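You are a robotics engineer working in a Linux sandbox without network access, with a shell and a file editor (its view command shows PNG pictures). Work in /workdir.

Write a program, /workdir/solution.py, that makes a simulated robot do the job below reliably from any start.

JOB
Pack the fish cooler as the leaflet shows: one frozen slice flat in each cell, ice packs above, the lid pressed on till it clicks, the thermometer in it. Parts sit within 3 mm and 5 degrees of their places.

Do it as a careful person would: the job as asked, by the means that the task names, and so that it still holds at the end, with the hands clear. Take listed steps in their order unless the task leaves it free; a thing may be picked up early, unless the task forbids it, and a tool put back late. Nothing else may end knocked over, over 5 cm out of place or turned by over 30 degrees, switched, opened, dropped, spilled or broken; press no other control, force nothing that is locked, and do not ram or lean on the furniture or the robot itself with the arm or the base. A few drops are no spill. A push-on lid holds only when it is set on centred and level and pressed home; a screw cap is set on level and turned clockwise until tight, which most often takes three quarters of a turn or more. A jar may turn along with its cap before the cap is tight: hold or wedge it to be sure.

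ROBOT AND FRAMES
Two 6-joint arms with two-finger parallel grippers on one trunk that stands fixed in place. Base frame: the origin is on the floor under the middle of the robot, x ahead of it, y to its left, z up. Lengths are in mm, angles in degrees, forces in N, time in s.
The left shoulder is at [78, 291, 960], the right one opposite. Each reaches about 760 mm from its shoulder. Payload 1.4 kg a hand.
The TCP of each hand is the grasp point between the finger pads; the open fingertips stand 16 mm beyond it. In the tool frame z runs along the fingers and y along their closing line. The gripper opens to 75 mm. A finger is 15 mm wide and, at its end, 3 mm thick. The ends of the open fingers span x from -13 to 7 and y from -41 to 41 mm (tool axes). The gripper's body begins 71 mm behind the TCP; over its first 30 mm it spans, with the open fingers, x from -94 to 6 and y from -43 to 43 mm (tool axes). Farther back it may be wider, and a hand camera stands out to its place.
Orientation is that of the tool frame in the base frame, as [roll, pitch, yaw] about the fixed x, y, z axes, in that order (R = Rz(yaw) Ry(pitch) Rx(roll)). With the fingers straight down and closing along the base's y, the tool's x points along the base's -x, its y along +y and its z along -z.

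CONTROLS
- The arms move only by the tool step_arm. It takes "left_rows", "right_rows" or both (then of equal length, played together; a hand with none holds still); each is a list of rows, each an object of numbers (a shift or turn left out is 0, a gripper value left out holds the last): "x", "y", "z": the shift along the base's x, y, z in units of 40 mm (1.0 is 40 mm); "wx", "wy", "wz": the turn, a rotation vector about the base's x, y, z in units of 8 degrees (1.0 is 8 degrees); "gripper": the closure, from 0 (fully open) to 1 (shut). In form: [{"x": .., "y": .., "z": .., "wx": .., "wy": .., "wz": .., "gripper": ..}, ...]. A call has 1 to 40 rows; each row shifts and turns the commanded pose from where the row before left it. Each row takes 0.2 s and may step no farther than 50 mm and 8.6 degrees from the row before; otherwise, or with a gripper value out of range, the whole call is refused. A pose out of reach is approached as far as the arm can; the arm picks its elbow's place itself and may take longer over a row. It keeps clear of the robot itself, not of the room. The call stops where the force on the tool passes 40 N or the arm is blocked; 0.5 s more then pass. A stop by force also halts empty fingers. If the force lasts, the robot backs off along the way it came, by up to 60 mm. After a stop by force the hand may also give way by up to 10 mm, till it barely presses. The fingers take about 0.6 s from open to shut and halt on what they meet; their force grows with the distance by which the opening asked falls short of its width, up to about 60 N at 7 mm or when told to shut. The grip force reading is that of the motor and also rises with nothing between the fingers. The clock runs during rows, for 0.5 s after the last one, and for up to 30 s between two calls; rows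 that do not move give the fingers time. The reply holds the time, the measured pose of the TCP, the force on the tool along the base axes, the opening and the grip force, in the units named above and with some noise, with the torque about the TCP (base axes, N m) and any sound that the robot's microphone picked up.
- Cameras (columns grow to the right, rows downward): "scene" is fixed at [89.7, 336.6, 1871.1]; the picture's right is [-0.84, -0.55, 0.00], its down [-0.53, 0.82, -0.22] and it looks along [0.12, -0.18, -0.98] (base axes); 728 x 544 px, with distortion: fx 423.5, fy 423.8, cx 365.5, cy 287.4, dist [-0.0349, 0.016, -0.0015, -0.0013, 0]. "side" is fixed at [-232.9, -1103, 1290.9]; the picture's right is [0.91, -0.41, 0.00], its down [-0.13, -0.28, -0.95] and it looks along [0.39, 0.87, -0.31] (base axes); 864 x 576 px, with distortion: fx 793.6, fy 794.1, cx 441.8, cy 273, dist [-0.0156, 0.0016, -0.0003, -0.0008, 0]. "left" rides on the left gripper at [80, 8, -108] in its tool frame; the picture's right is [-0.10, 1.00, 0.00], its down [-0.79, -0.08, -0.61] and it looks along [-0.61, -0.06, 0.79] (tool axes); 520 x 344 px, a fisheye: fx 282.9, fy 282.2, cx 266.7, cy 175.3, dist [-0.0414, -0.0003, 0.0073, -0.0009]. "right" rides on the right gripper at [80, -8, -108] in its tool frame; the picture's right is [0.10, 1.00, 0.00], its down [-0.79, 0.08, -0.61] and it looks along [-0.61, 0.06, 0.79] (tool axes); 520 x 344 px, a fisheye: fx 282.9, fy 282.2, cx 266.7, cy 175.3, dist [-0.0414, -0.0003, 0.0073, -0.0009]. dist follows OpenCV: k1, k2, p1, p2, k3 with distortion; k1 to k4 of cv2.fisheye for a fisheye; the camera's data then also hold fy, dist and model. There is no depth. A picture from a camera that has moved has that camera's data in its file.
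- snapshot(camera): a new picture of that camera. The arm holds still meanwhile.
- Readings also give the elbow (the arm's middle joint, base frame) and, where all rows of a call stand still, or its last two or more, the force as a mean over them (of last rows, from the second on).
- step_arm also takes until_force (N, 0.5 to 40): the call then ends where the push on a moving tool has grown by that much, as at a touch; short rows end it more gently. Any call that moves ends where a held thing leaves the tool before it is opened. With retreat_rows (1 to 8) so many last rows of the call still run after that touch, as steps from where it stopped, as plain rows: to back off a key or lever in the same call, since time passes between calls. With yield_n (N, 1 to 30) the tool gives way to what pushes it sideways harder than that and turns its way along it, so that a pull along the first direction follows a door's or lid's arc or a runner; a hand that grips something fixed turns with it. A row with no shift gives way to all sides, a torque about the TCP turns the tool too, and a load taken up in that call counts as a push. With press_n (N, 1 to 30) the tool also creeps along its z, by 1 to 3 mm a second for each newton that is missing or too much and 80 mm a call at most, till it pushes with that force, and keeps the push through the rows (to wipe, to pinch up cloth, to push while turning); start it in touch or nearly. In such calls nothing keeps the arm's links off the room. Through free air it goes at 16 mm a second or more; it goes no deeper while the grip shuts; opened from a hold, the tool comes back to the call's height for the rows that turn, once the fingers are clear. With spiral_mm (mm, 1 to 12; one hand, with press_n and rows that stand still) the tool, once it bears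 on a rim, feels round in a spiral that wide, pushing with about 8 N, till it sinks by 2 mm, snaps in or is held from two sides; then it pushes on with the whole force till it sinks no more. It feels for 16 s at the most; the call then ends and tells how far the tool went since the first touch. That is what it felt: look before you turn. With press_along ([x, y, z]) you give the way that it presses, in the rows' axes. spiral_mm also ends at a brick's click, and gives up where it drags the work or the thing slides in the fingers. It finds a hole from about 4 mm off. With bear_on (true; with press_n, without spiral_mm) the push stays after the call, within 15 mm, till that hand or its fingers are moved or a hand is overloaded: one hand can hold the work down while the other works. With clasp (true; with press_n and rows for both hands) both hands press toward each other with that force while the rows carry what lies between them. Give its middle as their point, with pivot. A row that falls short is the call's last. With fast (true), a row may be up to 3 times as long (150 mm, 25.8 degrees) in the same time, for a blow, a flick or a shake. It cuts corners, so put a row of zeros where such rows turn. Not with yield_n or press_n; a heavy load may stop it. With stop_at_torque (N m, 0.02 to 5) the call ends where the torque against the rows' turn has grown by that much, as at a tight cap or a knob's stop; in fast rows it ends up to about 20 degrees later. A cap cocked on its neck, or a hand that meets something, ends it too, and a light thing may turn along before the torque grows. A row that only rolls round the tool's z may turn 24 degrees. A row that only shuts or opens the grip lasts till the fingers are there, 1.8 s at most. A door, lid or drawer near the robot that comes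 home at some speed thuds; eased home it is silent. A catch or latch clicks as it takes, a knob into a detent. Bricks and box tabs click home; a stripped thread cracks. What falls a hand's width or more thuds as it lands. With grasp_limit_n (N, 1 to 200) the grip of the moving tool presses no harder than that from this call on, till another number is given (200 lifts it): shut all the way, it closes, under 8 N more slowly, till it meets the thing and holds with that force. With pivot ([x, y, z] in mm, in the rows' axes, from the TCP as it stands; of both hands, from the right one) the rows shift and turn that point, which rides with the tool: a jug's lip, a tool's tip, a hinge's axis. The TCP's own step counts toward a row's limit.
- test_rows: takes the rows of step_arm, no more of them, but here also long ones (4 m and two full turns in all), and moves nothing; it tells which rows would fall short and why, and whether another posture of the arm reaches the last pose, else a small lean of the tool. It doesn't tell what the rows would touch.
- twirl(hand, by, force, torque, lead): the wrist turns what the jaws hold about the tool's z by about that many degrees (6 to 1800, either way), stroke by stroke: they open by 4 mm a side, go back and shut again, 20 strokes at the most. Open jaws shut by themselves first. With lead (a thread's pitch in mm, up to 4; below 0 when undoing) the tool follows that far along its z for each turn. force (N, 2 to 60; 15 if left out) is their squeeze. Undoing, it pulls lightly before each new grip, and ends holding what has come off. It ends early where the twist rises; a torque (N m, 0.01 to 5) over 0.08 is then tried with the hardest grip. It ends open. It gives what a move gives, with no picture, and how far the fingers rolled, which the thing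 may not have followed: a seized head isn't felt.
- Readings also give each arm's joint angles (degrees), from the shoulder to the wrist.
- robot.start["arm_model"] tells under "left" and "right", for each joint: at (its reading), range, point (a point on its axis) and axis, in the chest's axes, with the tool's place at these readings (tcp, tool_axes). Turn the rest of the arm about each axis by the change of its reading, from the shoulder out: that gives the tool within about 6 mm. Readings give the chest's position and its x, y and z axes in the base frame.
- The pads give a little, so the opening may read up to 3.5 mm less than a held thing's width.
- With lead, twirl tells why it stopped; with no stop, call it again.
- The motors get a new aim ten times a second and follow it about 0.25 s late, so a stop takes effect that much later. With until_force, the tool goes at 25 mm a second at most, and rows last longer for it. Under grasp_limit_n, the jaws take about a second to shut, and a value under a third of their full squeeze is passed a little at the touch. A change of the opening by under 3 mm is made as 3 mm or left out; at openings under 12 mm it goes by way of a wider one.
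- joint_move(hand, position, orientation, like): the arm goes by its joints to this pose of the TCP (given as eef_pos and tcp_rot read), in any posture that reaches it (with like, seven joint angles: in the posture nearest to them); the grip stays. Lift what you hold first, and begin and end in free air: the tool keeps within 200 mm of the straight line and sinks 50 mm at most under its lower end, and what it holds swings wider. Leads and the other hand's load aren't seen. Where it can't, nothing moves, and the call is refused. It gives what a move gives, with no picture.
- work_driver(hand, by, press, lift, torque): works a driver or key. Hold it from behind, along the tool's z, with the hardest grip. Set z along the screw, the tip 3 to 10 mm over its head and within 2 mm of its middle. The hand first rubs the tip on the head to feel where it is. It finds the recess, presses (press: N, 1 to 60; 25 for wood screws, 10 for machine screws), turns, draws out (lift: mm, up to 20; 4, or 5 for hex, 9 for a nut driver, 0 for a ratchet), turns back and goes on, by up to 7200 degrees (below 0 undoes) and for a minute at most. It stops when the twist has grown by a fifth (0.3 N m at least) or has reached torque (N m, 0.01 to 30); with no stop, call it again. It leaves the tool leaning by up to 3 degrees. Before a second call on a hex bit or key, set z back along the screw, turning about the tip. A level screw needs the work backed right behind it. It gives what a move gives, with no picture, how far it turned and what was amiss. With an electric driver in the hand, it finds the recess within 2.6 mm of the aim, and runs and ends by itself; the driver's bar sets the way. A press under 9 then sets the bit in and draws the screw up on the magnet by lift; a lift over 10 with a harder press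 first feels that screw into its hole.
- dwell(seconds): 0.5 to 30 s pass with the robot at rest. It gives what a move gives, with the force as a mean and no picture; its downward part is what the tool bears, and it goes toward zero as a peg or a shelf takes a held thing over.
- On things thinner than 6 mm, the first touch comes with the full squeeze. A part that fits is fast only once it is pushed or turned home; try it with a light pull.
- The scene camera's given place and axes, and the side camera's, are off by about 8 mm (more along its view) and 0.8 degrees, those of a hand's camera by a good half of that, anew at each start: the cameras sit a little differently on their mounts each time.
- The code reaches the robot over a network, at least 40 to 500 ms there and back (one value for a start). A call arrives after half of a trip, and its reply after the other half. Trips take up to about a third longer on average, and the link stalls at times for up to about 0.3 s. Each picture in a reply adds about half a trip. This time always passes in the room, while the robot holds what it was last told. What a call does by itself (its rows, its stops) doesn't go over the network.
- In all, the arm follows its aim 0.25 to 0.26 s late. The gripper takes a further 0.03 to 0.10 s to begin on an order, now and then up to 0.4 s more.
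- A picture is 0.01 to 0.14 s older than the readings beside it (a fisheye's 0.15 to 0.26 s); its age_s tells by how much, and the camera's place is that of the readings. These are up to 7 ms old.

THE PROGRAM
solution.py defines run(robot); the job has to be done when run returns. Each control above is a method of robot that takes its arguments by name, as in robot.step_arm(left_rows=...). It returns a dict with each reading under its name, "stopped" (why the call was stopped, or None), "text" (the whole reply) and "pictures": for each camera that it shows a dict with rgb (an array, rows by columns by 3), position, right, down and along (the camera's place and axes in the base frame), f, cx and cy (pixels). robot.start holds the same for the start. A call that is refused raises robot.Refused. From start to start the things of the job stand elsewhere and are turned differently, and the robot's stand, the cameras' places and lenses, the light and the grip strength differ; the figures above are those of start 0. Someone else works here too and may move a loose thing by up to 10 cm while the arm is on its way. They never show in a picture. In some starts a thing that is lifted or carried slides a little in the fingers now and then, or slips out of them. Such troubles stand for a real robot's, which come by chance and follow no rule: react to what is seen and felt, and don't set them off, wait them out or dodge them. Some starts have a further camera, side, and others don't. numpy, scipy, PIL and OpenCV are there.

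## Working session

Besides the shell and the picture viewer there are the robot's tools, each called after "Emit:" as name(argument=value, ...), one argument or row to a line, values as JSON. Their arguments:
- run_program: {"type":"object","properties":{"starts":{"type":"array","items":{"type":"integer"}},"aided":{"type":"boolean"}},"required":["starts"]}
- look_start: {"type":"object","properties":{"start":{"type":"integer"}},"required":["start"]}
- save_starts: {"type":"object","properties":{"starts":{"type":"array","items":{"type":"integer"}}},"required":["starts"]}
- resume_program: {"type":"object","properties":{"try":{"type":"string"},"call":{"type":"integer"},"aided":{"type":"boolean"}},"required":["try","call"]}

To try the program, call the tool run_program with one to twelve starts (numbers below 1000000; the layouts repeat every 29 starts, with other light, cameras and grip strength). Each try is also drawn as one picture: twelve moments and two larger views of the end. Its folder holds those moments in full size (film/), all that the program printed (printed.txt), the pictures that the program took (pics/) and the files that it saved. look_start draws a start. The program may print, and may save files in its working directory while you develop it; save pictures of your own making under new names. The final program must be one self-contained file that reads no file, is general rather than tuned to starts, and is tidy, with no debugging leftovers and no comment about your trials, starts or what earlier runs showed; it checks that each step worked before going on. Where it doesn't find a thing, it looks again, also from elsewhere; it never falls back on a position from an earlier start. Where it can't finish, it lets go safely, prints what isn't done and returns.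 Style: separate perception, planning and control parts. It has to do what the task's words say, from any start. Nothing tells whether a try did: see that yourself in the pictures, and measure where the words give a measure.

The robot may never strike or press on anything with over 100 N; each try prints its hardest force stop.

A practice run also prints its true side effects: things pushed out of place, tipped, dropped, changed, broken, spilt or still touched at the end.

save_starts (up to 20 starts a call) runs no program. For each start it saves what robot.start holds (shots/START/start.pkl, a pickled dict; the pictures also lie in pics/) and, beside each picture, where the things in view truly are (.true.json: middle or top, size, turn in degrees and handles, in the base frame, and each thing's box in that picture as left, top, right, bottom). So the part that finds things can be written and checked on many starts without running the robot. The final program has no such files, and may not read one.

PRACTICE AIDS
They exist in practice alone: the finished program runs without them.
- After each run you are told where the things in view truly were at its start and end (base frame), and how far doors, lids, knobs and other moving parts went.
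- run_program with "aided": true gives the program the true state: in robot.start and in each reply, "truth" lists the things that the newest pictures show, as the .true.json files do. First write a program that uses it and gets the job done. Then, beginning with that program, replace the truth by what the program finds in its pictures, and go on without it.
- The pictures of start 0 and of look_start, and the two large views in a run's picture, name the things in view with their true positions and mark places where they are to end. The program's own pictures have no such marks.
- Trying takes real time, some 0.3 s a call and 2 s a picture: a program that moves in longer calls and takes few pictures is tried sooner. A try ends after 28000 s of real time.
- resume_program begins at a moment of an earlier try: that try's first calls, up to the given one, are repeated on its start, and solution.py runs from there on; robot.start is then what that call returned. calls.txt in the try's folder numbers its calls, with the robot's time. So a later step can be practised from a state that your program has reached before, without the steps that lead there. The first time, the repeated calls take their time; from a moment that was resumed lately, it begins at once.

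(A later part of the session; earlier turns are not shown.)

```bash
cd /workdir/dev && wc -l src/*.py && cat src/a_head.py src/b_perc.py
```

```text
  108 src/a_head.py
  559 src/b_perc.py
  202 src/c_kin.py
  207 src/d_plan.py
  685 src/e_ctrl.py
 1761 total
"""Packs the fish cooler: dividers, slices, ice packs, lid and thermometer, in the leaflet's order.

Lengths are in mm and angles in degrees. Poses are 4 x 4 matrices. A part's own frame has its origin
in the middle of its underside, x along its length and z up.

Perception  finds the parts by their coloured outlines and fits their poses to the pictures.
Planning    models the arms and chooses the hand, the grasp and the way for each part.
Control     moves the arms, and checks each pick and each placing by sight and by touch.
"""
import copy
import math
import re
from collections import Counter
from dataclasses import dataclass, replace

import cv2
import numpy as np
from scipy.linalg import block_diag
from scipy.ndimage import map_coordinates
from scipy.spatial.transform import Rotation

TABLE = 740.0
TRAY = 744.0
WORK_AREA = (150, 740, -460, 760)
PLATFORM_EDGE = (172.0, 875.0)      # x and z of the edge of the trunk that hides what lies near it


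# ======================================================================================================
# Geometry
# ======================================================================================================

def frame(rotation=None, position=(0, 0, 0)):
    pose = np.eye(4)
    if rotation is not None:
        pose[:3, :3] = rotation
    pose[:3, 3] = position
    return pose


def shift(x=0.0, y=0.0, z=0.0):
    return frame(None, (x, y, z))


def turn(axis, angle):
    i, j = {"x": (1, 2), "y": (2, 0), "z": (0, 1)}[axis]
    pose = np.eye(4)
    pose[i, i] = pose[j, j] = math.cos(math.radians(angle))
    pose[j, i] = math.sin(math.radians(angle))
    pose[i, j] = -pose[j, i]
    return pose


def level(x, y, z, yaw):
    return shift(x, y, z) @ turn("z", yaw)


def inverse(pose):
    return frame(pose[:3, :3].T, -pose[:3, :3].T @ pose[:3, 3])


def apply(pose, points):
    return np.asarray(points) @ pose[:3, :3].T + pose[:3, 3]


def twist(vector):
    """The pose for three shifts and a rotation vector."""
    return frame(cv2.Rodrigues(np.radians(np.asarray(vector[3:6], float)))[0], vector[:3])


def untwist(pose):
    return np.r_[pose[:3, 3], Rotation.from_matrix(pose[:3, :3]).as_rotvec(degrees=True)]


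def gap(start, end):
    """Shift and turn from one pose to another, along the axes that both are given in."""
    return untwist(frame(end[:3, :3] @ start[:3, :3].T, end[:3, 3] - start[:3, 3]))


def moved(pose, step):
    """The pose after a step as gap() gives it."""
    return frame(twist(step)[:3, :3] @ pose[:3, :3], pose[:3, 3] + step[:3])


def yaw_of(pose):
    return math.degrees(math.atan2(pose[1, 0], pose[0, 0]))


def lean_of(pose):
    return math.degrees(math.acos(min(1.0, pose[2, 2])))


def levelled(pose, z=None):
    return level(pose[0, 3], pose[1, 3], pose[2, 3] if z is None else z, yaw_of(pose))


def apart(one, other):
    """Distance between two poses as seen from above."""
    return float(np.hypot(*(one[:2, 3] - other[:2, 3])))


def unit(vectors):
    return vectors / np.maximum(np.linalg.norm(vectors, axis=-1, keepdims=True), 1e-9)


def norm(vector):
    return float(np.linalg.norm(vector))


# ======================================================================================================
# Perception
# ======================================================================================================

# Weights on red, green and blue that are high inside an outline of that colour and low around it.
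COLOURS = {"blue": (-1, 0, 1), "liner": (1, 0, -1), "pink": (1, -2, 1), "cyan": (-1, 1, 0),
           "yellow": (.5, .5, -1), "white": (.33, .33, .33), "dark": (-.33, -.33, -.33)}
BLEED = 0.4     # pixels by which blur and glare may swell or shrink a whole outline


@dataclass
class Outline:
    """Points on the edges of a shape. Of an upright side, the top or the foot bounds what is seen.

    A vital outline has to show for the shape to count as seen. Slack is how far the true edge may be off it.
    """
    colour: str
    top: np.ndarray
    foot: np.ndarray
    tangent: np.ndarray
    rounding: float = 0.0
    vital: bool = True
    slack: float = 0.0

    def normals(self):
        return np.cross(self.tangent, (0, 0, 1))

    def facing(self, eye):
        return ((eye - self.top) * self.normals()).sum(1) > 0

    def seen_from(self, eye):
        """The silhouette's points, and the directions that lead out of it."""
        core = np.where(self.facing(eye)[:, None], self.foot, self.top)
        outward = unit(np.cross(self.tangent, eye - core))
        return core + self.rounding * outward, outward

    def trusted(self, eye):
        return np.ones(len(self.top), bool)


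class Ridge(Outline):
    """A top face that is told from its surroundings only where its own sides do not show beside it."""

    def trusted(self, eye):
        return ~self.facing(eye)


class Seam(Outline):
    """The groove between two rounded walls; the nearer of them bounds what is seen."""

    def seen_from(self, eye):
        side = np.sign(((eye - self.top) * self.normals()).sum(1))[:, None]
        core = self.top + self.rounding * (side * self.normals() - (0, 0, 1))
        outward = unit(np.cross(self.tangent, eye - core))
        return core - side * self.rounding * outward, outward

    def trusted(self, eye):
        sight = eye - self.top
        return sight[:, 2] > -.36 * (sight * self.normals()).sum(1)


def prism(colour, places, normals, foot, top, rounding=0.0, **traits):
    places, normals = np.array(places, float), unit(np.array(normals, float))
    ones = np.ones(len(places))
    return Outline(colour, np.c_[places, ones * (top - rounding)], np.c_[places, ones * (foot + rounding)],
                   np.c_[-normals[:, 1], normals[:, 0], ones * 0], rounding, **traits)


def box(colour, length, width, foot, top, rounding=0.0, corner=2.0, at=0.0, step=4.0, **traits):
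    half = np.array([length, width]) / 2 - rounding
    places, normals = [], []
    for axis in (0, 1):
        span = max(half[1 - axis] - corner, 0.5)
        for along in np.linspace(-span, span, max(4, int(2 * span / step), min(18, int(span)))):
            for sign in (-1, 1):
                places.append(np.roll([sign * half[axis], along], axis) + (at, 0))
                normals.append(np.roll([sign, 0], axis))
    return prism(colour, places, normals, foot, top, rounding, **traits)


def seam(colour, length, width, height, rounding):
    line = box(colour, length, width, height, height, corner=8)
    return Seam(colour, line.top, line.foot, line.tangent, rounding, slack=.2)


def oval(colour, length, width, height, count, **traits):
    angles = np.linspace(0, 2 * np.pi, count, endpoint=False)
    ring = np.c_[np.cos(angles), np.sin(angles)]
    return prism(colour, ring * (length / 2, width / 2), ring * (width, length), height, height, **traits)


def dark_flesh():
    """The two dark wedges that cross a slice."""
    corners = [np.array([(a * (y - 6) * .23, b * y), (a, -.23 * b)])
               for a in (-1, 1) for b in (-1, 1) for y in (13, 15, 17, 19, 21)]
    return prism("dark", *np.swapaxes(corners, 0, 1), 18.2, 18.2, vital=False)


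def lid_outlines(height):
    """The two handles, the thermometer's hole and the edge, on a lid whose top face is at that height."""
    handles = [box("blue", 56.7, 15.6, height, height + 19, rounding=3, at=at, step=2.5) for at in (-56.8, 56.8)]
    edge = box("white", 252, 174, height - 16, height, rounding=1, corner=8, step=8, vital=False)
    return handles + [oval("dark", 6, 6, height, 12, vital=False), Ridge(**vars(edge))]


def finger_outline(opening):
    """The fingers as the hand's camera sees them, in the tool frame."""
    heights = np.array([13, 5, -5, -15, -25, -35, -45.])
    outer = np.c_[5.8 + (16 - heights) / 130, [2.8, 4.2, 5.9, 7.8, 11.9, 16, 20.1], heights]
    heights = np.array([15, 5, -5, -15, -25, -35.])
    inner = np.c_[[-.6, -14.6, -23.4, -31.1, -39.1, -47.1], 1.9 * (16 - heights) / 50, heights]
    tip = np.array([[3.7, .5, 16], [3.7, 1.5, 16]])
    points, tangents = [], []
    for side in (1, -1):
        for chain, sense in ((outer, 1), (inner, -1), (tip, 1)):
            chain = (chain + (0, opening / 2, 0)) * (1, side, 1)
            for a, b in zip(chain, chain[1:]):
                points += [a + share * (b - a) for share in (.125, .375, .625, .875)]
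                tangents += [unit(b - a) * -sense * side] * 4
    return Outline("dark", np.array(points), np.array(points), np.array(tangents))


@dataclass(eq=False)
class Kind:
    name: str
    size: tuple
    outlines: list
    count: int = 1
    rests_on: float = TRAY

    def corners(self, grow=0.0):
        x, y, z = self.size[0] / 2 + grow, self.size[1] / 2 + grow, self.size[2]
        return np.array([(a, b, c) for c in (0, z) for a, b in ((-x, -y), (x, -y), (x, y), (-x, y))])


LID_TOP, STEM = 16.7, 15.5      # height of the lid's top face; length of the thermometer's stem
ICE_PLAY = 1.0                  # how far the cooler's walls let an ice pack lie off its place, lengthwise
BASE = Kind("base", (252, 174, 62), [seam("liner", 239.8, 161, 60.9, 1.5)], rests_on=TABLE)
LONG = Kind("long divider", (226, 3, 24), [box("yellow", 225.4, 2.9, 23.5, 23.5)])
CROSS = Kind("cross divider", (148, 3, 42), [box("yellow", 147.7, 3.1, 41.5, 41.5)], count=2)
SLICE = Kind("slice", (62, 50, 18), [oval("pink", 59.4, 48, 17.5, 48, slack=.7), dark_flesh(),
                                     oval("white", 4.9, 4.9, 18.2, 16, vital=False)], count=6)
ICE = Kind("ice pack", (148, 56, 20), [box("cyan", 146.2, 55.5, .9, 19.9, rounding=3.9)], count=3)
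LID = Kind("lid", (252, 174, 36), lid_outlines(LID_TOP))
CLOSED = Kind("closed cooler", (252, 174, 94), lid_outlines(58 + LID_TOP), rests_on=TABLE)
THERMOMETER = Kind("thermometer", (36, 36, 28), [oval("white", 31.7, 31.7, 27.8, 32, slack=.5),
                                                 oval("dark", 3.5, 3.5, 27.7, 24, vital=False)], rests_on=747.0)
KINDS = (BASE, LID, LONG, CROSS, ICE, SLICE, THERMOMETER)


class View:
    """A picture with its lens and the pose that it was taken from."""

    def __init__(self, picture, pose=None):
        self.rgb = picture["rgb"].astype(np.float32)
        self.focal = np.array([picture["f"], picture.get("fy", picture["f"])])
        self.centre = np.array([picture["cx"], picture["cy"]])
        self.dist = np.r_[picture.get("dist", []), np.zeros(5)]
        self.fisheye = picture.get("model") == "fisheye"
        self.pose = stated_pose(picture) if pose is None else pose
        self.clear = np.zeros(self.rgb.shape[:2], np.uint8)
        self.clear[3:-3, 3:-3] = 1
        self._channels = {}

    def project(self, points):
        """Pixels for points in the camera's own frame."""
        k = self.dist
        if self.fisheye:
            radius = np.hypot(points[..., 0], points[..., 1]) + 1e-9
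            angle = np.minimum(np.arctan2(radius, points[..., 2]), 1.5)
            a2 = angle * angle
            bent = angle * (1 + a2 * (k[0] + a2 * (k[1] + a2 * (k[2] + a2 * k[3]))))
            return points[..., :2] * (bent / radius)[..., None] * self.focal + self.centre
        depth = np.maximum(points[..., 2], 1.0)
        x, y = np.clip(points[..., 0] / depth, -2, 2), np.clip(points[..., 1] / depth, -2, 2)
        r2 = x * x + y * y
        gain = 1 + r2 * (k[0] + r2 * (k[1] + r2 * k[4]))
        return np.stack([x * gain + 2 * k[2] * x * y + k[3] * (r2 + 2 * x * x),
                         y * gain + k[2] * (r2 + 2 * y * y) + 2 * k[3] * x * y], -1) * self.focal + self.centre

    def pixels(self, points):
        return self.project(apply(inverse(self.pose), points))

    def cover(self, corners, margin=3):
        """Rules out what lies behind the convex body with these corners, given in the camera's frame."""
        corners = np.asarray(corners, float)
        shares = np.linspace(0, 1, 5)[:, None, None, None]
        cloud = (corners[None, :, None] * shares + corners[None, None] * (1 - shares)).reshape(-1, 3)
        hull = cv2.convexHull(np.round(self.project(cloud)).astype(np.int32))
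        cv2.fillConvexPoly(self.clear, hull, 0)
        cv2.polylines(self.clear, [hull], True, 0, 2 * margin + 1)

    def cover_hand(self, mount, opening):
        finger = np.array([(6, 0, 16), (6, 3, 16), (-3, 0, 16), (7, 8, -15), (7.5, 24, -52), (-24, 0, -5),
                           (-60, 0, -50), (7.5, 0, -60), (0, 24, -70)]) + (0, opening / 2, 0)
        body = [(x, y, z) for x in (-94, 8) for y in (-55, 55) for z in (-62, -100)]
        for corners in (finger, finger * (1, -1, 1), body):
            self.cover(apply(inverse(mount), corners), 2)

    def cover_trunk(self):
        x, z = PLATFORM_EDGE
        if self.pose[2, 3] > z:
            corners = np.array([(x, -425, z), (x, 425, z), (-150, 425, z), (-150, -425, z)])
            rim = np.vstack([np.linspace(a, b, 120) for a, b in zip(corners, np.roll(corners, -1, 0))])
            cv2.fillPoly(self.clear, [np.round(self.pixels(rim)).astype(np.int32)], 0)

    def share_shown(self, points):
        """The share of some points that neither the hand nor the trunk hides."""
        (x, z), eye = PLATFORM_EDGE, self.pose[:3, 3]
        over_edge = (eye[0] >= x) | ((points[:, 0] - eye[0]) * (eye[2] - z) > (x - eye[0]) * (eye[2] - points[:, 2]))
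        return float(np.mean(over_edge & self.is_clear(self.pixels(points))))

    def confined(self, points):
        """This view, with only what shows through the opening that these points go round."""
        view = copy.copy(self)
        hull = cv2.convexHull(np.round(self.pixels(points)).astype(np.int32))
        view.clear = self.clear * cv2.fillConvexPoly(np.zeros_like(self.clear), hull, 1)
        return view

    def sample(self, image, pixels, order=1):
        return map_coordinates(image, [pixels[..., 1], pixels[..., 0]], order=order, cval=0)

    def is_clear(self, pixels):
        return self.sample(self.clear, pixels, 0) > 0

    def channel(self, colour):
        if colour not in self._channels:
            self._channels[colour] = self.rgb @ np.array(COLOURS[colour], np.float32)
        return self._channels[colour]

    def likeness(self, colour):
        """How much each pixel looks like that colour, whatever the light on it."""
        logs = np.log(self.rgb + 8)
        red, blue = logs[..., 0] - logs[..., 1], logs[..., 2] - logs[..., 1]
        if colour == "white":
            return logs.min(2) / 0.8
        if colour == "pink":
            return np.clip((red + .7 * blue - .05) / .1, 0, 1) * np.clip((blue + .2) / .1, 0, 1)
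        if colour == "yellow":
            return np.clip((-blue - red - .1) / .3, 0, 1)
        if colour == "cyan":
            return np.clip((-red - .7 * blue - .08) / .15, 0, 1) * np.clip((.4 - blue) / .15, 0, 1)
        if colour == "liner":
            return -np.clip((blue - red) / .3, 0, 2)
< truncated lines 360-394 >
...> 0
        responses.append(np.where(facing, edges[1], edges[0]))
    rows, columns = x.shape[0] - 2 * pad, x.shape[1] - 2 * pad
    best, best_yaw = np.zeros((rows, columns), np.float32), np.zeros((rows, columns))
    for yaw in np.arange(0, 180, 2 if kind.size[0] > 100 else 10):
        offsets = np.round(places @ turn("z", yaw)[:2, :2].T / cell).astype(int) + pad
        score = np.zeros((rows, columns), np.float32)
        for (i, j), bearing in zip(offsets, np.round((bearings + yaw) / 10).astype(int) % 36):
            score += responses[bearing][i:i + rows, j:j + columns]
        best_yaw[score > best] = yaw
        best = np.maximum(best, score)
    best /= len(places)
    found = []
    while len(found) < most and best.max() > 0.5:
        i, j = np.unravel_index(best.argmax(), best.shape)
        found.append((float(best[i, j]), level(x[i + pad, j + pad], y[i + pad, j + pad], floor, best_yaw[i, j])))
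        footprint = (apply(found[-1][1], kind.corners(15)[:4])[:, :2] - (area[0], area[2])) / cell
        cv2.fillConvexPoly(best, np.round(footprint[:, ::-1]).astype(np.int32), 0)
    return found


def trace(view, outline, pose, radius):
    """Looks across an outline, posed in the camera's frame, for the picture's edges.

    Returns the outline's points, the edge pixels, their normals, which points are in view and which found one.
    """
    points, outward = outline.seen_from(inverse(pose)[:3, 3])
    pixels = view.project(apply(pose, points))
    along = unit(view.project(apply(pose, points + outline.tangent * .2)) - pixels)
    across = np.c_[-along[:, 1], along[:, 0]]
    across *= np.sign(((view.project(apply(pose, points + outward * .2)) - pixels) * across).sum(1))[:, None]
    steps = np.arange(-math.ceil(radius) - 1.5, math.ceil(radius) + 1.6, 0.5)
    line = pixels[:, None] + steps[None, :, None] * across[:, None]
    profile = sum(view.sample(view.channel(outline.colour), line + side * along[:, None]) for side in (-1, 0, 1)) / 3
    light = view.sample(view.channel("white"), line)
    clear = view.is_clear(line)
    fall = (profile[:, :-4] - profile[:, 4:]) * (clear[:, :-4] & clear[:, 4:])
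    contrast = fall / (np.maximum(light[:, :-4], light[:, 4:]) + 30)
    steps = steps[2:-2]
    peak = (fall[:, 1:-1] >= fall[:, :-2]) & (fall[:, 1:-1] > fall[:, 2:]) & (contrast[:, 1:-1] > 0.05)
    merit = peak * fall[:, 1:-1] * np.exp(-.5 * (steps[1:-1] / radius) ** 2)
    rows, at = np.arange(len(points)), merit.argmax(1) + 1
    before, here, after = fall[rows, at - 1], fall[rows, at], fall[rows, at + 1]
    offset = steps[at] + .25 * (before - after) / np.minimum(before - 2 * here + after, -1e-6)
    middle = len(steps) // 2 + 2
    in_view = clear[:, middle - 3] & clear[:, middle + 3] & outline.trusted(inverse(pose)[:3, 3])
    return points, pixels + offset[:, None] * across, across, in_view, in_view & (merit.max(1) > 0)


@dataclass
class Fit:
    values: np.ndarray
    covariance: np.ndarray
    surprise: float
    matched: np.ndarray
    in_view: np.ndarray
    total: np.ndarray
    score: np.ndarray

    def holds(self, index=0, least_seen=0.3, least_matched=0.65):
        """Whether enough of that shape is in view, and most of what is in view lies on edges."""
        return (self.in_view[index] >= least_seen * self.total[index]
                and self.matched[index] >= least_matched * self.in_view[index])


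def fit(view, shapes, poses_for, mean, covariance, radius, start=None):
    """Fits values with a Gaussian prior so that the shapes, posed by poses_for(values), lie on the edges."""
    nudge, count = 1e-3, len(mean)
    values = np.array(mean if start is None else start, float)
    prior = np.linalg.inv(covariance)
    origins = [inverse(pose) for pose in poses_for(values)]
    rates = np.zeros((len(shapes), 6, count))
    for j in range(count):
        for i, pose in enumerate(poses_for(values + nudge * np.eye(count)[j])):
            change = origins[i] @ pose
            rates[i, :, j] = np.r_[change[:3, 3], change[2, 1], change[0, 2], change[1, 0]] / nudge
    stages = 2 + int(2 * math.log2(radius / 1.5))
    for reach in list(np.geomspace(radius, 2, stages)) + [2]:
        traces = [[trace(view, outline, pose, reach) for outline in shape]
                  for shape, pose in zip(shapes, poses_for(values))]
        for scale in (reach / 1.5, reach / 2.5, reach / 4):
            information, pull = prior.copy(), prior @ (mean - values)
            tally = np.zeros((len(shapes), 4))
            for i, pose in enumerate(poses_for(values)):
                for outline, (points, edges, across, in_view, found) in zip(shapes[i], traces[i]):
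                    seen = apply(pose, points)
                    pixels = view.project(seen)
                    miss = ((edges - pixels) * across).sum(1)
                    slope = ((view.project(seen[None] + .01 * pose[:3, :3].T[:, None]) - pixels) * across).sum(2).T / .01
                    jacobian = np.c_[slope, np.cross(points, slope)] @ rates[i]
                    per_mm = np.linalg.norm(slope, axis=1)
                    width = np.hypot(scale, outline.slack * per_mm)
                    weight = found / (1 + (miss / width) ** 2) ** 2 / (1.4 * width) ** 2
                    swelling = (weight @ jacobian) / (weight.sum() + BLEED ** -2)
                    information += jacobian.T @ (weight[:, None] * (jacobian - swelling))
                    pull += (jacobian - swelling).T @ (weight * miss)
                    matched = (found & (abs(miss) < .6 + (.4 + outline.slack) * per_mm)).sum()
                    tally[i] += np.r_[np.array([matched, in_view.sum(), len(points)]) * outline.vital, matched]
            values = values + np.linalg.solve(information, pull)
    surprise = math.sqrt((values - mean) @ prior @ (values - mean))
    return Fit(values, np.linalg.inv(information), surprise, *tally.T)


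def fit_part(view, kind, guess, spread, radius, axes=np.eye(4)):
    """The pose of one part near a guess, and the fit. The spread is along and about axes set in the part."""
    def fit_near(pose):
        near = inverse(view.pose) @ pose @ axes
        result = fit(view, [kind.outlines], lambda values: [near @ twist(values) @ inverse(axes)], np.zeros(6),
                     np.diag(np.square(spread)), radius)
        return pose @ axes @ twist(result.values) @ inverse(axes), result

    pose, result = fit_near(guess)
    if kind is THERMOMETER and view.fisheye:
        return along_needle(view, pose), result
    slide = ends_offset(view, kind, pose) if kind in (LONG, CROSS) and view.fisheye else 0
    return fit_near(pose @ shift(slide)) if abs(slide) > .5 else (pose, result)


def ends_offset(view, kind, pose):
    """How far along its length a divider has to go for its ends to lie where the yellow ends."""
    length, _, height = kind.size
    slides, eye = np.arange(-24, 24.1, .25), (inverse(pose) @ view.pose)[0, 3]
    yellow, response = np.maximum(view.channel("yellow"), 0), 0
    for sign in (-1, 1):
        for z in (height - .5, .5) if sign * eye > length / 2 + 8 else (height - .5,):
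            inner, outer = (view.pixels(apply(pose, np.outer(slides + sign * (length / 2 + beyond), (1, 0, 0))
                                              + (0, 0, z))) for beyond in (-1.4, .8))
            fall = view.sample(yellow, inner) - view.sample(yellow, outer)
            response = response + fall * view.is_clear(inner) * view.is_clear(outer) * np.exp(-(slides / 30) ** 2)
    return slides[response.argmax()] if response.max() > 20 else 0


def refit(view, kind, guess, spread, radius, **demands):
    """The pose of a part near a guess, or None where the picture does not bear it out."""
    pose, result = fit_part(view, kind, guess, spread, radius)
    return pose if result.holds(**demands) and result.surprise < 7 else None


def along_needle(view, pose):
    """The thermometer's pose, turned so that its x runs along the needle."""
    angles = np.radians(np.arange(360))
    rays = np.c_[np.cos(angles), np.sin(angles), angles * 0][:, None] * np.linspace(4, 9.5, 12)[:, None] + (0, 0, 27.8)
    light = view.sample(view.channel("white"), view.pixels(apply(pose, rays))).mean(1)
    return pose @ turn("z", np.argmin(sum(np.roll(light, step) for step in range(-4, 5))))


def search(view, kind, near, span, floor, least_seen=0.3):
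    """The poses, nearest first, at which a hand's camera shows such a part on that floor around a place."""
    x, y = near[:2, 3]
    poses = []
    for _, pose in detect(view, kind, (x - span, x + span, y - span, y + span), 2, floor, kind.count + 2):
        spread = (4, 4, 2, .4, .4, 25 if kind is SLICE else .1 if kind is THERMOMETER else 3)
        poses.append(refit(view, kind, aligned(pose, near), spread, 7, least_seen=least_seen))
    return sorted((pose for pose in poses if pose is not None), key=lambda pose: apart(pose, near))


def aligned(pose, like):
    """Of the two poses that a half turn makes alike, the one nearer to another."""
    return pose if pose[:3, 0] @ like[:3, 0] >= 0 else pose @ turn("z", 180)


def overlap(kind, pose, other_kind, other_pose, grow=0.0):
    """Whether the footprints of two parts meet."""
    shapes = [apply(p, k.corners(g)[:4])[:, :2].astype(np.float32)
              for k, p, g in ((kind, pose, grow), (other_kind, other_pose, 0))]
    return cv2.intersectConvexConvex(*shapes)[0] > 0


@dataclass(eq=False)
class Part:
    kind: Kind
    pose: np.ndarray

    def marks(self):
        """Points on what the part is known by."""
        return apply(self.pose, np.vstack([outline.top for outline in self.kind.outlines if outline.vital]))

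    def meets(self, other, grow=None):
        grow = -min(self.kind.size[1] / 2 - 1.5, 8) if grow is None else grow
        return overlap(self.kind, self.pose, other.kind, other.pose, grow)


def survey(views, known=(), kinds=KINDS):
    """The parts that the fixed camera's pictures show lying about, apart from those already known."""
    parts = list(known)
    for kind in kinds:
        candidates = []
        for view in views:
            for score, pose in detect(view, kind, WORK_AREA, 3, kind.rests_on, kind.count + 3):
                pose, result = fit_part(view, kind, pose, (3, 3, 3, .2, .2, 20 if kind is SLICE else 2), 3)
                if score > (.85 if kind in (LID, CLOSED, THERMOMETER) else .6) and result.holds(least_matched=.4):
                    merit = score + .5 * result.matched[0] / result.total[0]
                    candidates.append((merit, Part(kind, levelled(pose, kind.rests_on))))
        for _, part in sorted(candidates, key=lambda candidate: -candidate[0]):
            if sum(other.kind is kind for other in parts) < kind.count and not any(map(part.meets, parts)):
                parts.append(part)
    return parts[len(known):]


def same_spot(kind, pose, other):
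    """Whether two sightings must be of the same part, as two of them could not lie so."""
    return abs(pose[2, 3] - other[2, 3]) < .6 * kind.size[2] and Part(kind, pose).meets(Part(kind, other))


def locate(view, part, others, least_seen):
    """A part's pose where it was or, if it has been moved, nearby; None where it does not show."""
    kind = part.kind
    turned = 15 if kind is SLICE else .1 if kind is THERMOMETER else 2
    pose = refit(view, kind, part.pose, (4, 4, 1.5, .35, .35, turned), 8, least_seen=least_seen)
    if pose is not None:
        return pose
    return next((pose for pose in search(view, kind, part.pose, 130, part.pose[2, 3], least_seen)
                 if not any(same_spot(kind, pose, other.pose) for other in others)), None)


def sharpen(view, part):
    """Refines a pose that was just seen, from nearer by, where less of the part may show."""
    turned = 4 if part.kind is SLICE else .1 if part.kind is THERMOMETER else .8
    radius = 22 if part.kind is BASE else 7
    pose = refit(view, part.kind, part.pose, (2.5, 2.5, 1.5, .3, .3, turned), radius, least_seen=.15)
    if pose is not None:
        part.pose = pose
    return pose is not None


def scour(view, kind, near):
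    """The poses of such parts around a place, at whatever height they lie."""
    return [pose for floor in (kind.rests_on, 760, 776, 792, 806) for pose in search(view, kind, near, 150, floor, .5)]


def held_pose(view, kind, tool, guess):
    """The pose of a part in the fingers, also if it has slid down or tipped there; None where it does not show."""
    def fit_from(slide, spread, radius):
        return fit_part(view, kind, guess @ grip @ slide @ inverse(grip), spread, radius, grip)

    def in_picture(pose):
        return view.pixels(apply(pose, kind.corners()))

    loose = 2 if kind is SLICE else .1 if kind is THERMOMETER else .6
    grip = levelled(inverse(guess) @ tool @ shift(z=12))
    pose, result = fit_from(shift(), (1.2, .4, 2.2, .5, 2, loose), 6)
    if not result.holds(least_matched=.85, least_seen=0):
        slides = [shift(z=z) @ turn("y", pitch) for z in (-1, -6) for pitch in (-16, -9, -3, 3, 9, 16)]
        attempts = [fit_from(slide, (2.5, 1, 3, 1, 5, 3 * loose), 10) for slide in slides + [shift(-8), shift(8)]]
        slid, better = max(attempts, key=lambda attempt: attempt[1].score[0] - attempt[1].surprise
                           - .5 * abs((inverse(guess) @ attempt[0])[0, 3]))
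        if better.score[0] > 1.15 * result.score[0] + 3 and abs(in_picture(slid) - in_picture(pose)).max() > 4:
            pose, result = slid, better
    shows = result.score[0] > 40 or result.holds(least_seen=.15, least_matched=.45)
    return pose if shows and result.surprise < 7 else None


def seat_offset(view, kind, base, seat, guess):
    """A part's pose in the frame of its seat in the cooler; None where it does not show there."""
    if base.kind is BASE:
        view = view.confined(apply(base.pose, [(x, y, 62) for x in (-114, 114) for y in (-75, 75)]))
    turned = 6 if kind is SLICE else .1 if kind is THERMOMETER else 1.5
    seat = base.pose @ seat
    seated = replace(kind, outlines=[Ridge(**vars(kind.outlines[0]))]) if kind is ICE else kind
    pose = refit(view, seated, seat @ levelled(guess, 0), (2.5, 2.5, .4, .3, .3, turned), 9, least_seen=.3)
    if pose is None:
        found = [pose for rise in (0, 12) for pose in search(view, kind, seat, 24, seat[2, 3] + rise)]
        pose = refit(view, kind, found[0] if found else seat @ guess, (3, 3, 6, 5, 5, turned), 12, least_seen=.3)
    if pose is None:
        return None
    offset = inverse(seat) @ pose
    if kind is ICE and lies_flat(offset):
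        offset[0, 3] = np.clip(offset[0, 3], -ICE_PLAY, ICE_PLAY)
    return offset


def lies_flat(offset):
    return offset[2, 3] < 3.5 and lean_of(offset) < 4


def misfit(kind, offset):
    """How far a part is off its seat, as a share of the 3 mm and 5 degrees that are allowed."""
    turned = 0 if kind is THERMOMETER else abs(yaw_of(offset))
    return max(norm(offset[:2, 3]) / 3, turned / 5) if lies_flat(offset) else math.inf
```

```bash
cd /workdir/dev && sed -n 245,292p src/b_perc.py; cat src/c_kin.py
```

```text
        return np.clip((blue - red - .2) / .4, 0, 1) * np.clip((blue + .6 * red + .06) / .12, 0, 1)


def stated_pose(picture):
    axes = np.array([picture["right"], picture["down"], picture["along"]]).T
    return frame(Rotation.from_matrix(axes).as_matrix(), picture["position"])


def detect(view, kind, area, cell, floor, most=8):
    """Likely level poses of a kind of part on that floor, best first, by matching its outline in plan."""
    outlines = [outline for outline in kind.outlines if outline.vital]
    places = np.vstack([outline.top[:, :2] + outline.rounding * outline.normals()[:, :2] for outline in outlines])
    normals = np.vstack([outline.normals() for outline in outlines])
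    chosen = np.random.default_rng(0).permutation(len(places))[:64]
    places, bearings = places[chosen], np.degrees(np.arctan2(normals[chosen, 1], normals[chosen, 0]))
    pad = int(np.linalg.norm(places, axis=1).max() / cell) + 2
    x, y = np.meshgrid(np.arange(area[0] - pad * cell, area[1] + pad * cell, cell),
                       np.arange(area[2] - pad * cell, area[3] + pad * cell, cell), indexing="ij")
    likeness = view.likeness(outlines[0].colour)
    planes = []
    for height in (outlines[0].top[0, 2], outlines[0].foot[0, 2]):
        pixels = view.pixels(np.stack([x, y, np.full_like(x, floor + height)], -1))
        plan = cv2.GaussianBlur(view.sample(likeness, pixels).astype(np.float32), (0, 0), 0.9)
        slope = np.stack(np.gradient(plan), -1)
        clear = cv2.erode(view.is_clear(pixels).astype(np.uint8), np.ones((3, 3))) > 0
        planes.append((unit(slope), np.clip(np.linalg.norm(slope, axis=-1) / .07 - .25, 0, 1), clear))
    responses = []
    for bearing in np.radians(np.arange(0, 360, 10)):
        normal = np.array([math.cos(bearing), math.sin(bearing)], np.float32)
        edges = []
        for direction, strength, clear in planes:
            agreement = np.clip(direction @ -normal, 0, 1) ** 2
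            edge = strength * agreement * agreement * agreement
            edges.append(np.where(clear, np.maximum(edge, .7 * cv2.dilate(edge, np.ones((3, 3)))), np.float32(.35)))
        facing = (view.pose[0, 3] - x) * normal[0] + (view.pose[1, 3] - y) * normal[1] > 0
        responses.append(np.where(facing, edges[1], edges[0]))
    rows, columns = x.shape[0] - 2 * pad, x.shape[1] - 2 * pad
    best, best_yaw = np.zeros((rows, columns), np.float32), np.zeros((rows, columns))
    for yaw in np.arange(0, 180, 2 if kind.size[0] > 100 else 10):
        offsets = np.round(places @ turn("z", yaw)[:2, :2].T / cell).astype(int) + pad
        score = np.zeros((rows, columns), np.float32)
        for (i, j), bearing in zip(offsets, np.round((bearings + yaw) / 10).astype(int) % 36):
            score += responses[bearing][i:i + rows, j:j + columns]
        best_yaw[score > best] = yaw
        best = np.maximum(best, score)
    best /= len(places)
    found = []
    while len(found) < most and best.max() > 0.5:
# ======================================================================================================
# Planning
# ======================================================================================================

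SIDES = {"left": 1, "right": -1}
DOWN = turn("y", 180)
UPPER_ARM, FOREARM, WRIST, HAND, TCP_OFFSET = 264.0, 252.2, 73.8, 166.6, 44.0
# Azimuth, shoulder, elbow bend, wrist pitch, wrist lean and roll, a little inside their stops.
JOINT_RANGE = np.array([(-140, 140), (-80, 110), (14, 156), (-70, 98), (-80, 80), (-113, 113)])


def forward(hand, q):
    return (shift(60, 300 * SIDES[hand], 960) @ turn("z", q[0]) @ shift(20) @ turn("y", q[1]) @ shift(z=UPPER_ARM)
            @ turn("y", q[2]) @ shift(z=FOREARM) @ turn("y", q[3]) @ shift(z=WRIST)
            @ turn("x", q[4]) @ turn("z", q[5]) @ shift(TCP_OFFSET, 0, HAND))


def joints_for(hand, tool):
    """Joint angles for a tool pose; beyond the arm's reach the elbow comes out straight."""
    x, y, z = tool[:3, 3] - TCP_OFFSET * tool[:3, 0] - HAND * tool[:3, 2] - (60, 300 * SIDES[hand], 960)
    azimuth = math.atan2(y, x)
    axes = turn("z", -math.degrees(azimuth)) @ tool
    pitch = math.atan2(axes[0, 2], axes[2, 2]) % (2 * math.pi)
    out, up = math.hypot(x, y) - 20 - WRIST * math.sin(pitch), z - WRIST * math.cos(pitch)
    bend = math.acos(max(-1, min(1, (out ** 2 + up ** 2 - UPPER_ARM ** 2 - FOREARM ** 2) / (2 * UPPER_ARM * FOREARM))))
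    shoulder = math.atan2(out, up) - math.atan2(FOREARM * math.sin(bend), UPPER_ARM + FOREARM * math.cos(bend))
    return np.degrees([azimuth, shoulder, bend, pitch - shoulder - bend,
                       -math.asin(max(-1, min(1, axes[1, 2]))), math.atan2(axes[1, 0], axes[1, 1])])


def weight_torques(q):
    """Torques (N m) that the arm's own weight puts on shoulder, elbow and wrist."""
    upper, fore, wrist = np.sin(np.radians(np.cumsum(q[1:4])))
    at_wrist = wrist * (1.1 * WRIST + .7 * .3 * HAND)
    at_elbow = at_wrist + fore * FOREARM * 2.0
    return np.array([at_elbow + upper * UPPER_ARM * 3.15, at_elbow, at_wrist]) * 9.8e-3


class ArmModel:
    """Where a hand and its camera truly are, given the readings.

    Its values: six joint offsets, three joints' sag per N m, the camera's seat, and the hand's shift at a
    place in the middle of the arm's range.
    """
    SPREAD = np.array([1.5, 2.5, 2.5, 3, 2, 3.5, .08, .08, .15, 4, 4, 4, .45, .45, .45, 14, 14, 4])

    def __init__(self, hand, stated_mount):
        self.hand = hand
        self.stated_mount = stated_mount
        self._middle = shift(420, 300 * SIDES[hand], 800) @ DOWN
        self.values = np.r_[np.zeros(6), .14, .15, .3, np.zeros(9)]
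        self.offset = self._offset(self.values)
        self.setbacks = Counter()

    def mount(self, values=None):
        return self.stated_mount @ twist((self.values if values is None else values)[9:15])

    @staticmethod
    def _deflection(q, values):
        return values[:6] + np.r_[0, values[6:9] * weight_torques(q), 0, 0]

    def _deflected(self, reading, values):
        q = joints_for(self.hand, reading)
        return forward(self.hand, q + self._deflection(q, values))

    def _offset(self, values):
        return values[15:18] + self._middle[:3, 3] - self._deflected(self._middle, values)[:3, 3]

    def adopt(self, values):
        self.values, self.offset = values, self._offset(values)

    def true_pose(self, reading, values=None):
        if values is None:
            return shift(*self.offset) @ self._deflected(reading, self.values)
        return shift(*self._offset(values)) @ self._deflected(reading, values)

    def _joints(self, tool):
        true = joints_for(self.hand, shift(*-self.offset) @ tool)
        first = true - self._deflection(true, self.values)
        return true, true - self._deflection(first, self.values)

    def reading_for(self, tool):
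        return forward(self.hand, self._joints(tool)[1])

    def room(self, tool):
        """Degrees left to the nearest joint stop at this pose, and mm left to the trunk."""
        true, read = self._joints(tool)
        leeway = min((read - JOINT_RANGE[:, 0]).min(), (JOINT_RANGE[:, 1] - read).min(), true[2] - JOINT_RANGE[2, 0])
        return leeway, trunk_clearance(forward(self.hand, read)) if leeway > 0 else 0.0


# Balls (middle and radius, in the tool frame) that hold the camera, the gripper's body and the fingers.
HAND_BALLS = np.array([(80, 0, -112, 30), (-60, 0, -80, 70)] + [
    (x, side * y, z, radius) for side in (-1, 1)
    for x, y, z, radius in ((0, 40, 16, 17), (0, 50, -55, 18), (-20, 30, -40, 38), (-30, 60, -125, 34))], float)


def trunk_clearance(tool):
    """How far the hand keeps off the shoulders and off the platform that they stand on."""
    x, y, z = apply(tool, HAND_BALLS[:, :3]).T
    platform = np.linalg.norm(np.maximum([x - 165, abs(y) - 425, z - 850], 0), axis=0)
    return float(np.min(np.minimum(platform, np.hypot(x - 60, abs(y) - 300) - 72) - HAND_BALLS[:, 3]))


def nearest_allowed(hand, tool):
    """The pose, pushed off the trunk and brought within the joints' range."""
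    for _ in range(6):
        tool = shift(max(0.0, 4 - trunk_clearance(tool))) @ tool
    return forward(hand, np.clip(joints_for(hand, tool), *JOINT_RANGE.T))


class Calibration:
    """Refines an arm's model, and the places of some landmarks, picture by picture."""
    JITTER = np.array([.5, .5, .5, .15, .15, .15])

    def __init__(self, model, landmarks):
        self.model, self.landmarks = model, landmarks
        self.size = len(model.values)
        self.values = np.r_[model.values, np.zeros(3 * len(landmarks))]
        spreads = [(2.5, 2.5, 12 if part.kind is SLICE else 2) for part in landmarks]
        self.covariance = np.diag(np.r_[model.SPREAD, np.ravel(spreads)] ** 2)
        self.pictures = 0

    def landmark(self, index, values=None):
        x, y, yaw = (self.values if values is None else values)[self.size + 3 * index:][:3]
        return self.landmarks[index].pose @ level(x, y, 0, yaw)

    def _fit(self, view, shapes, poses_for, radius, tries, shifts=()):
        mean, covariance = np.r_[self.values, np.zeros(6)], block_diag(self.covariance, np.diag(self.JITTER ** 2))
        starts = [mean] + list(np.random.default_rng(0).multivariate_normal(mean, covariance, tries - 1))
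        starts += [mean + np.r_[np.zeros(15), by, np.zeros(len(mean) - 17)] for by in shifts]
        fits = [fit(view, shapes, poses_for, mean, covariance, radius, start) for start in starts]
        return max(fits, key=lambda result: result.matched.sum())

    def _likely_shifts(self, view, target):
        """Shifts of the hand that would put one of the parts that the picture shows on the target."""
        x, y = target.pose[:2, 3]
        found = detect(view, target.kind, (x - 75, x + 75, y - 75, y + 75), 3, target.pose[2, 3], 3)
        return [(x, y) - pose[:2, 3] for _, pose in found]

    def _keep(self, result):
        self.values, self.covariance = result.values[:-6], result.covariance[:-6, :-6]
        self.model.adopt(self.values[:self.size])

    def add_fingers(self, picture, opening):
        def poses_for(values):
            return [inverse(self.model.mount(values)) @ twist(values[-6:])]
        result = self._fit(View(picture), [[finger_outline(opening)]], poses_for, 12, 4)
        if result.holds(least_matched=.5) and result.surprise < 6:
            self._keep(result)

    def add(self, picture, opening, target):
        """Takes in a picture that the hand took of one of the landmarks; tells whether it could be used."""
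        self.add_fingers(picture, opening)
        reading = stated_pose(picture) @ inverse(self.model.stated_mount)

        def camera(values):
            return self.model.true_pose(reading, values) @ twist(values[-6:]) @ self.model.mount(values)

        view = View(picture, camera(np.r_[self.values, np.zeros(6)]))
        view.cover_hand(self.model.mount(), opening)
        chosen = [i for i, part in enumerate(self.landmarks)
                  if view.is_clear(view.pixels(apply(self.landmark(i), part.kind.outlines[0].top))).mean() > .3]
        shifts = self._likely_shifts(view, target) if self.pictures == 0 else ()
        for final in (False, True):
            if not chosen:
                return False

            def poses_for(values):
                seen_from = inverse(camera(values))
                return [seen_from @ self.landmark(i, values) for i in chosen]

            shapes = [self.landmarks[i].kind.outlines for i in chosen]
            result = self._fit(view, shapes, poses_for, 14, (16, 6, 6, 3)[min(self.pictures, 3)], shifts)
            sound = [i for n, i in enumerate(chosen) if result.holds(n, .25)]
            if final or sound == chosen:
                break
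            chosen = sound
        if sound != chosen or result.matched.sum() < 70 or result.surprise > 9:
            return False
        self._keep(result)
        self.pictures += 1
        return True


def calibration_tour(hand, landmarks):
    """Landmarks to look at, each with a turn of the tool, such that every joint's deviation shows."""
    shoulder = shift(60, 300 * SIDES[hand])
    base, lid, ice, slices = (sorted((part for part in landmarks if part.kind is kind),
                                     key=lambda part: apart(part.pose, shoulder)) for kind in (BASE, LID, ICE, SLICE))
    if hand == "left":
        tour = [(base, 0, 12), (base, 10, 32), (base, -60, 5), (base, 40, 0), (slices, 30, 15), (slices, 0, 30),
                (lid, -20, 15), (lid, 70, 0), (base, 95, 5), (base, 0, 5)]
    else:
        tour = [(ice[1:], 0, 15), (ice, 0, 32), (ice, 60, 5), (slices[1:], -60, 5), (slices[2:], 0, 0),
                (slices[::-1], -30, 20), (base, -40, 25), (base, 0, 30)]
    for targets, roll, tilt in tour:
        for target in targets[:1]:
            x, y = target.pose[:2, 3] - shoulder[:2, 3]
            yield target, tool_at(*target.pose[:2, 3], 860, math.degrees(math.atan2(y, x)) + roll, tilt)
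```

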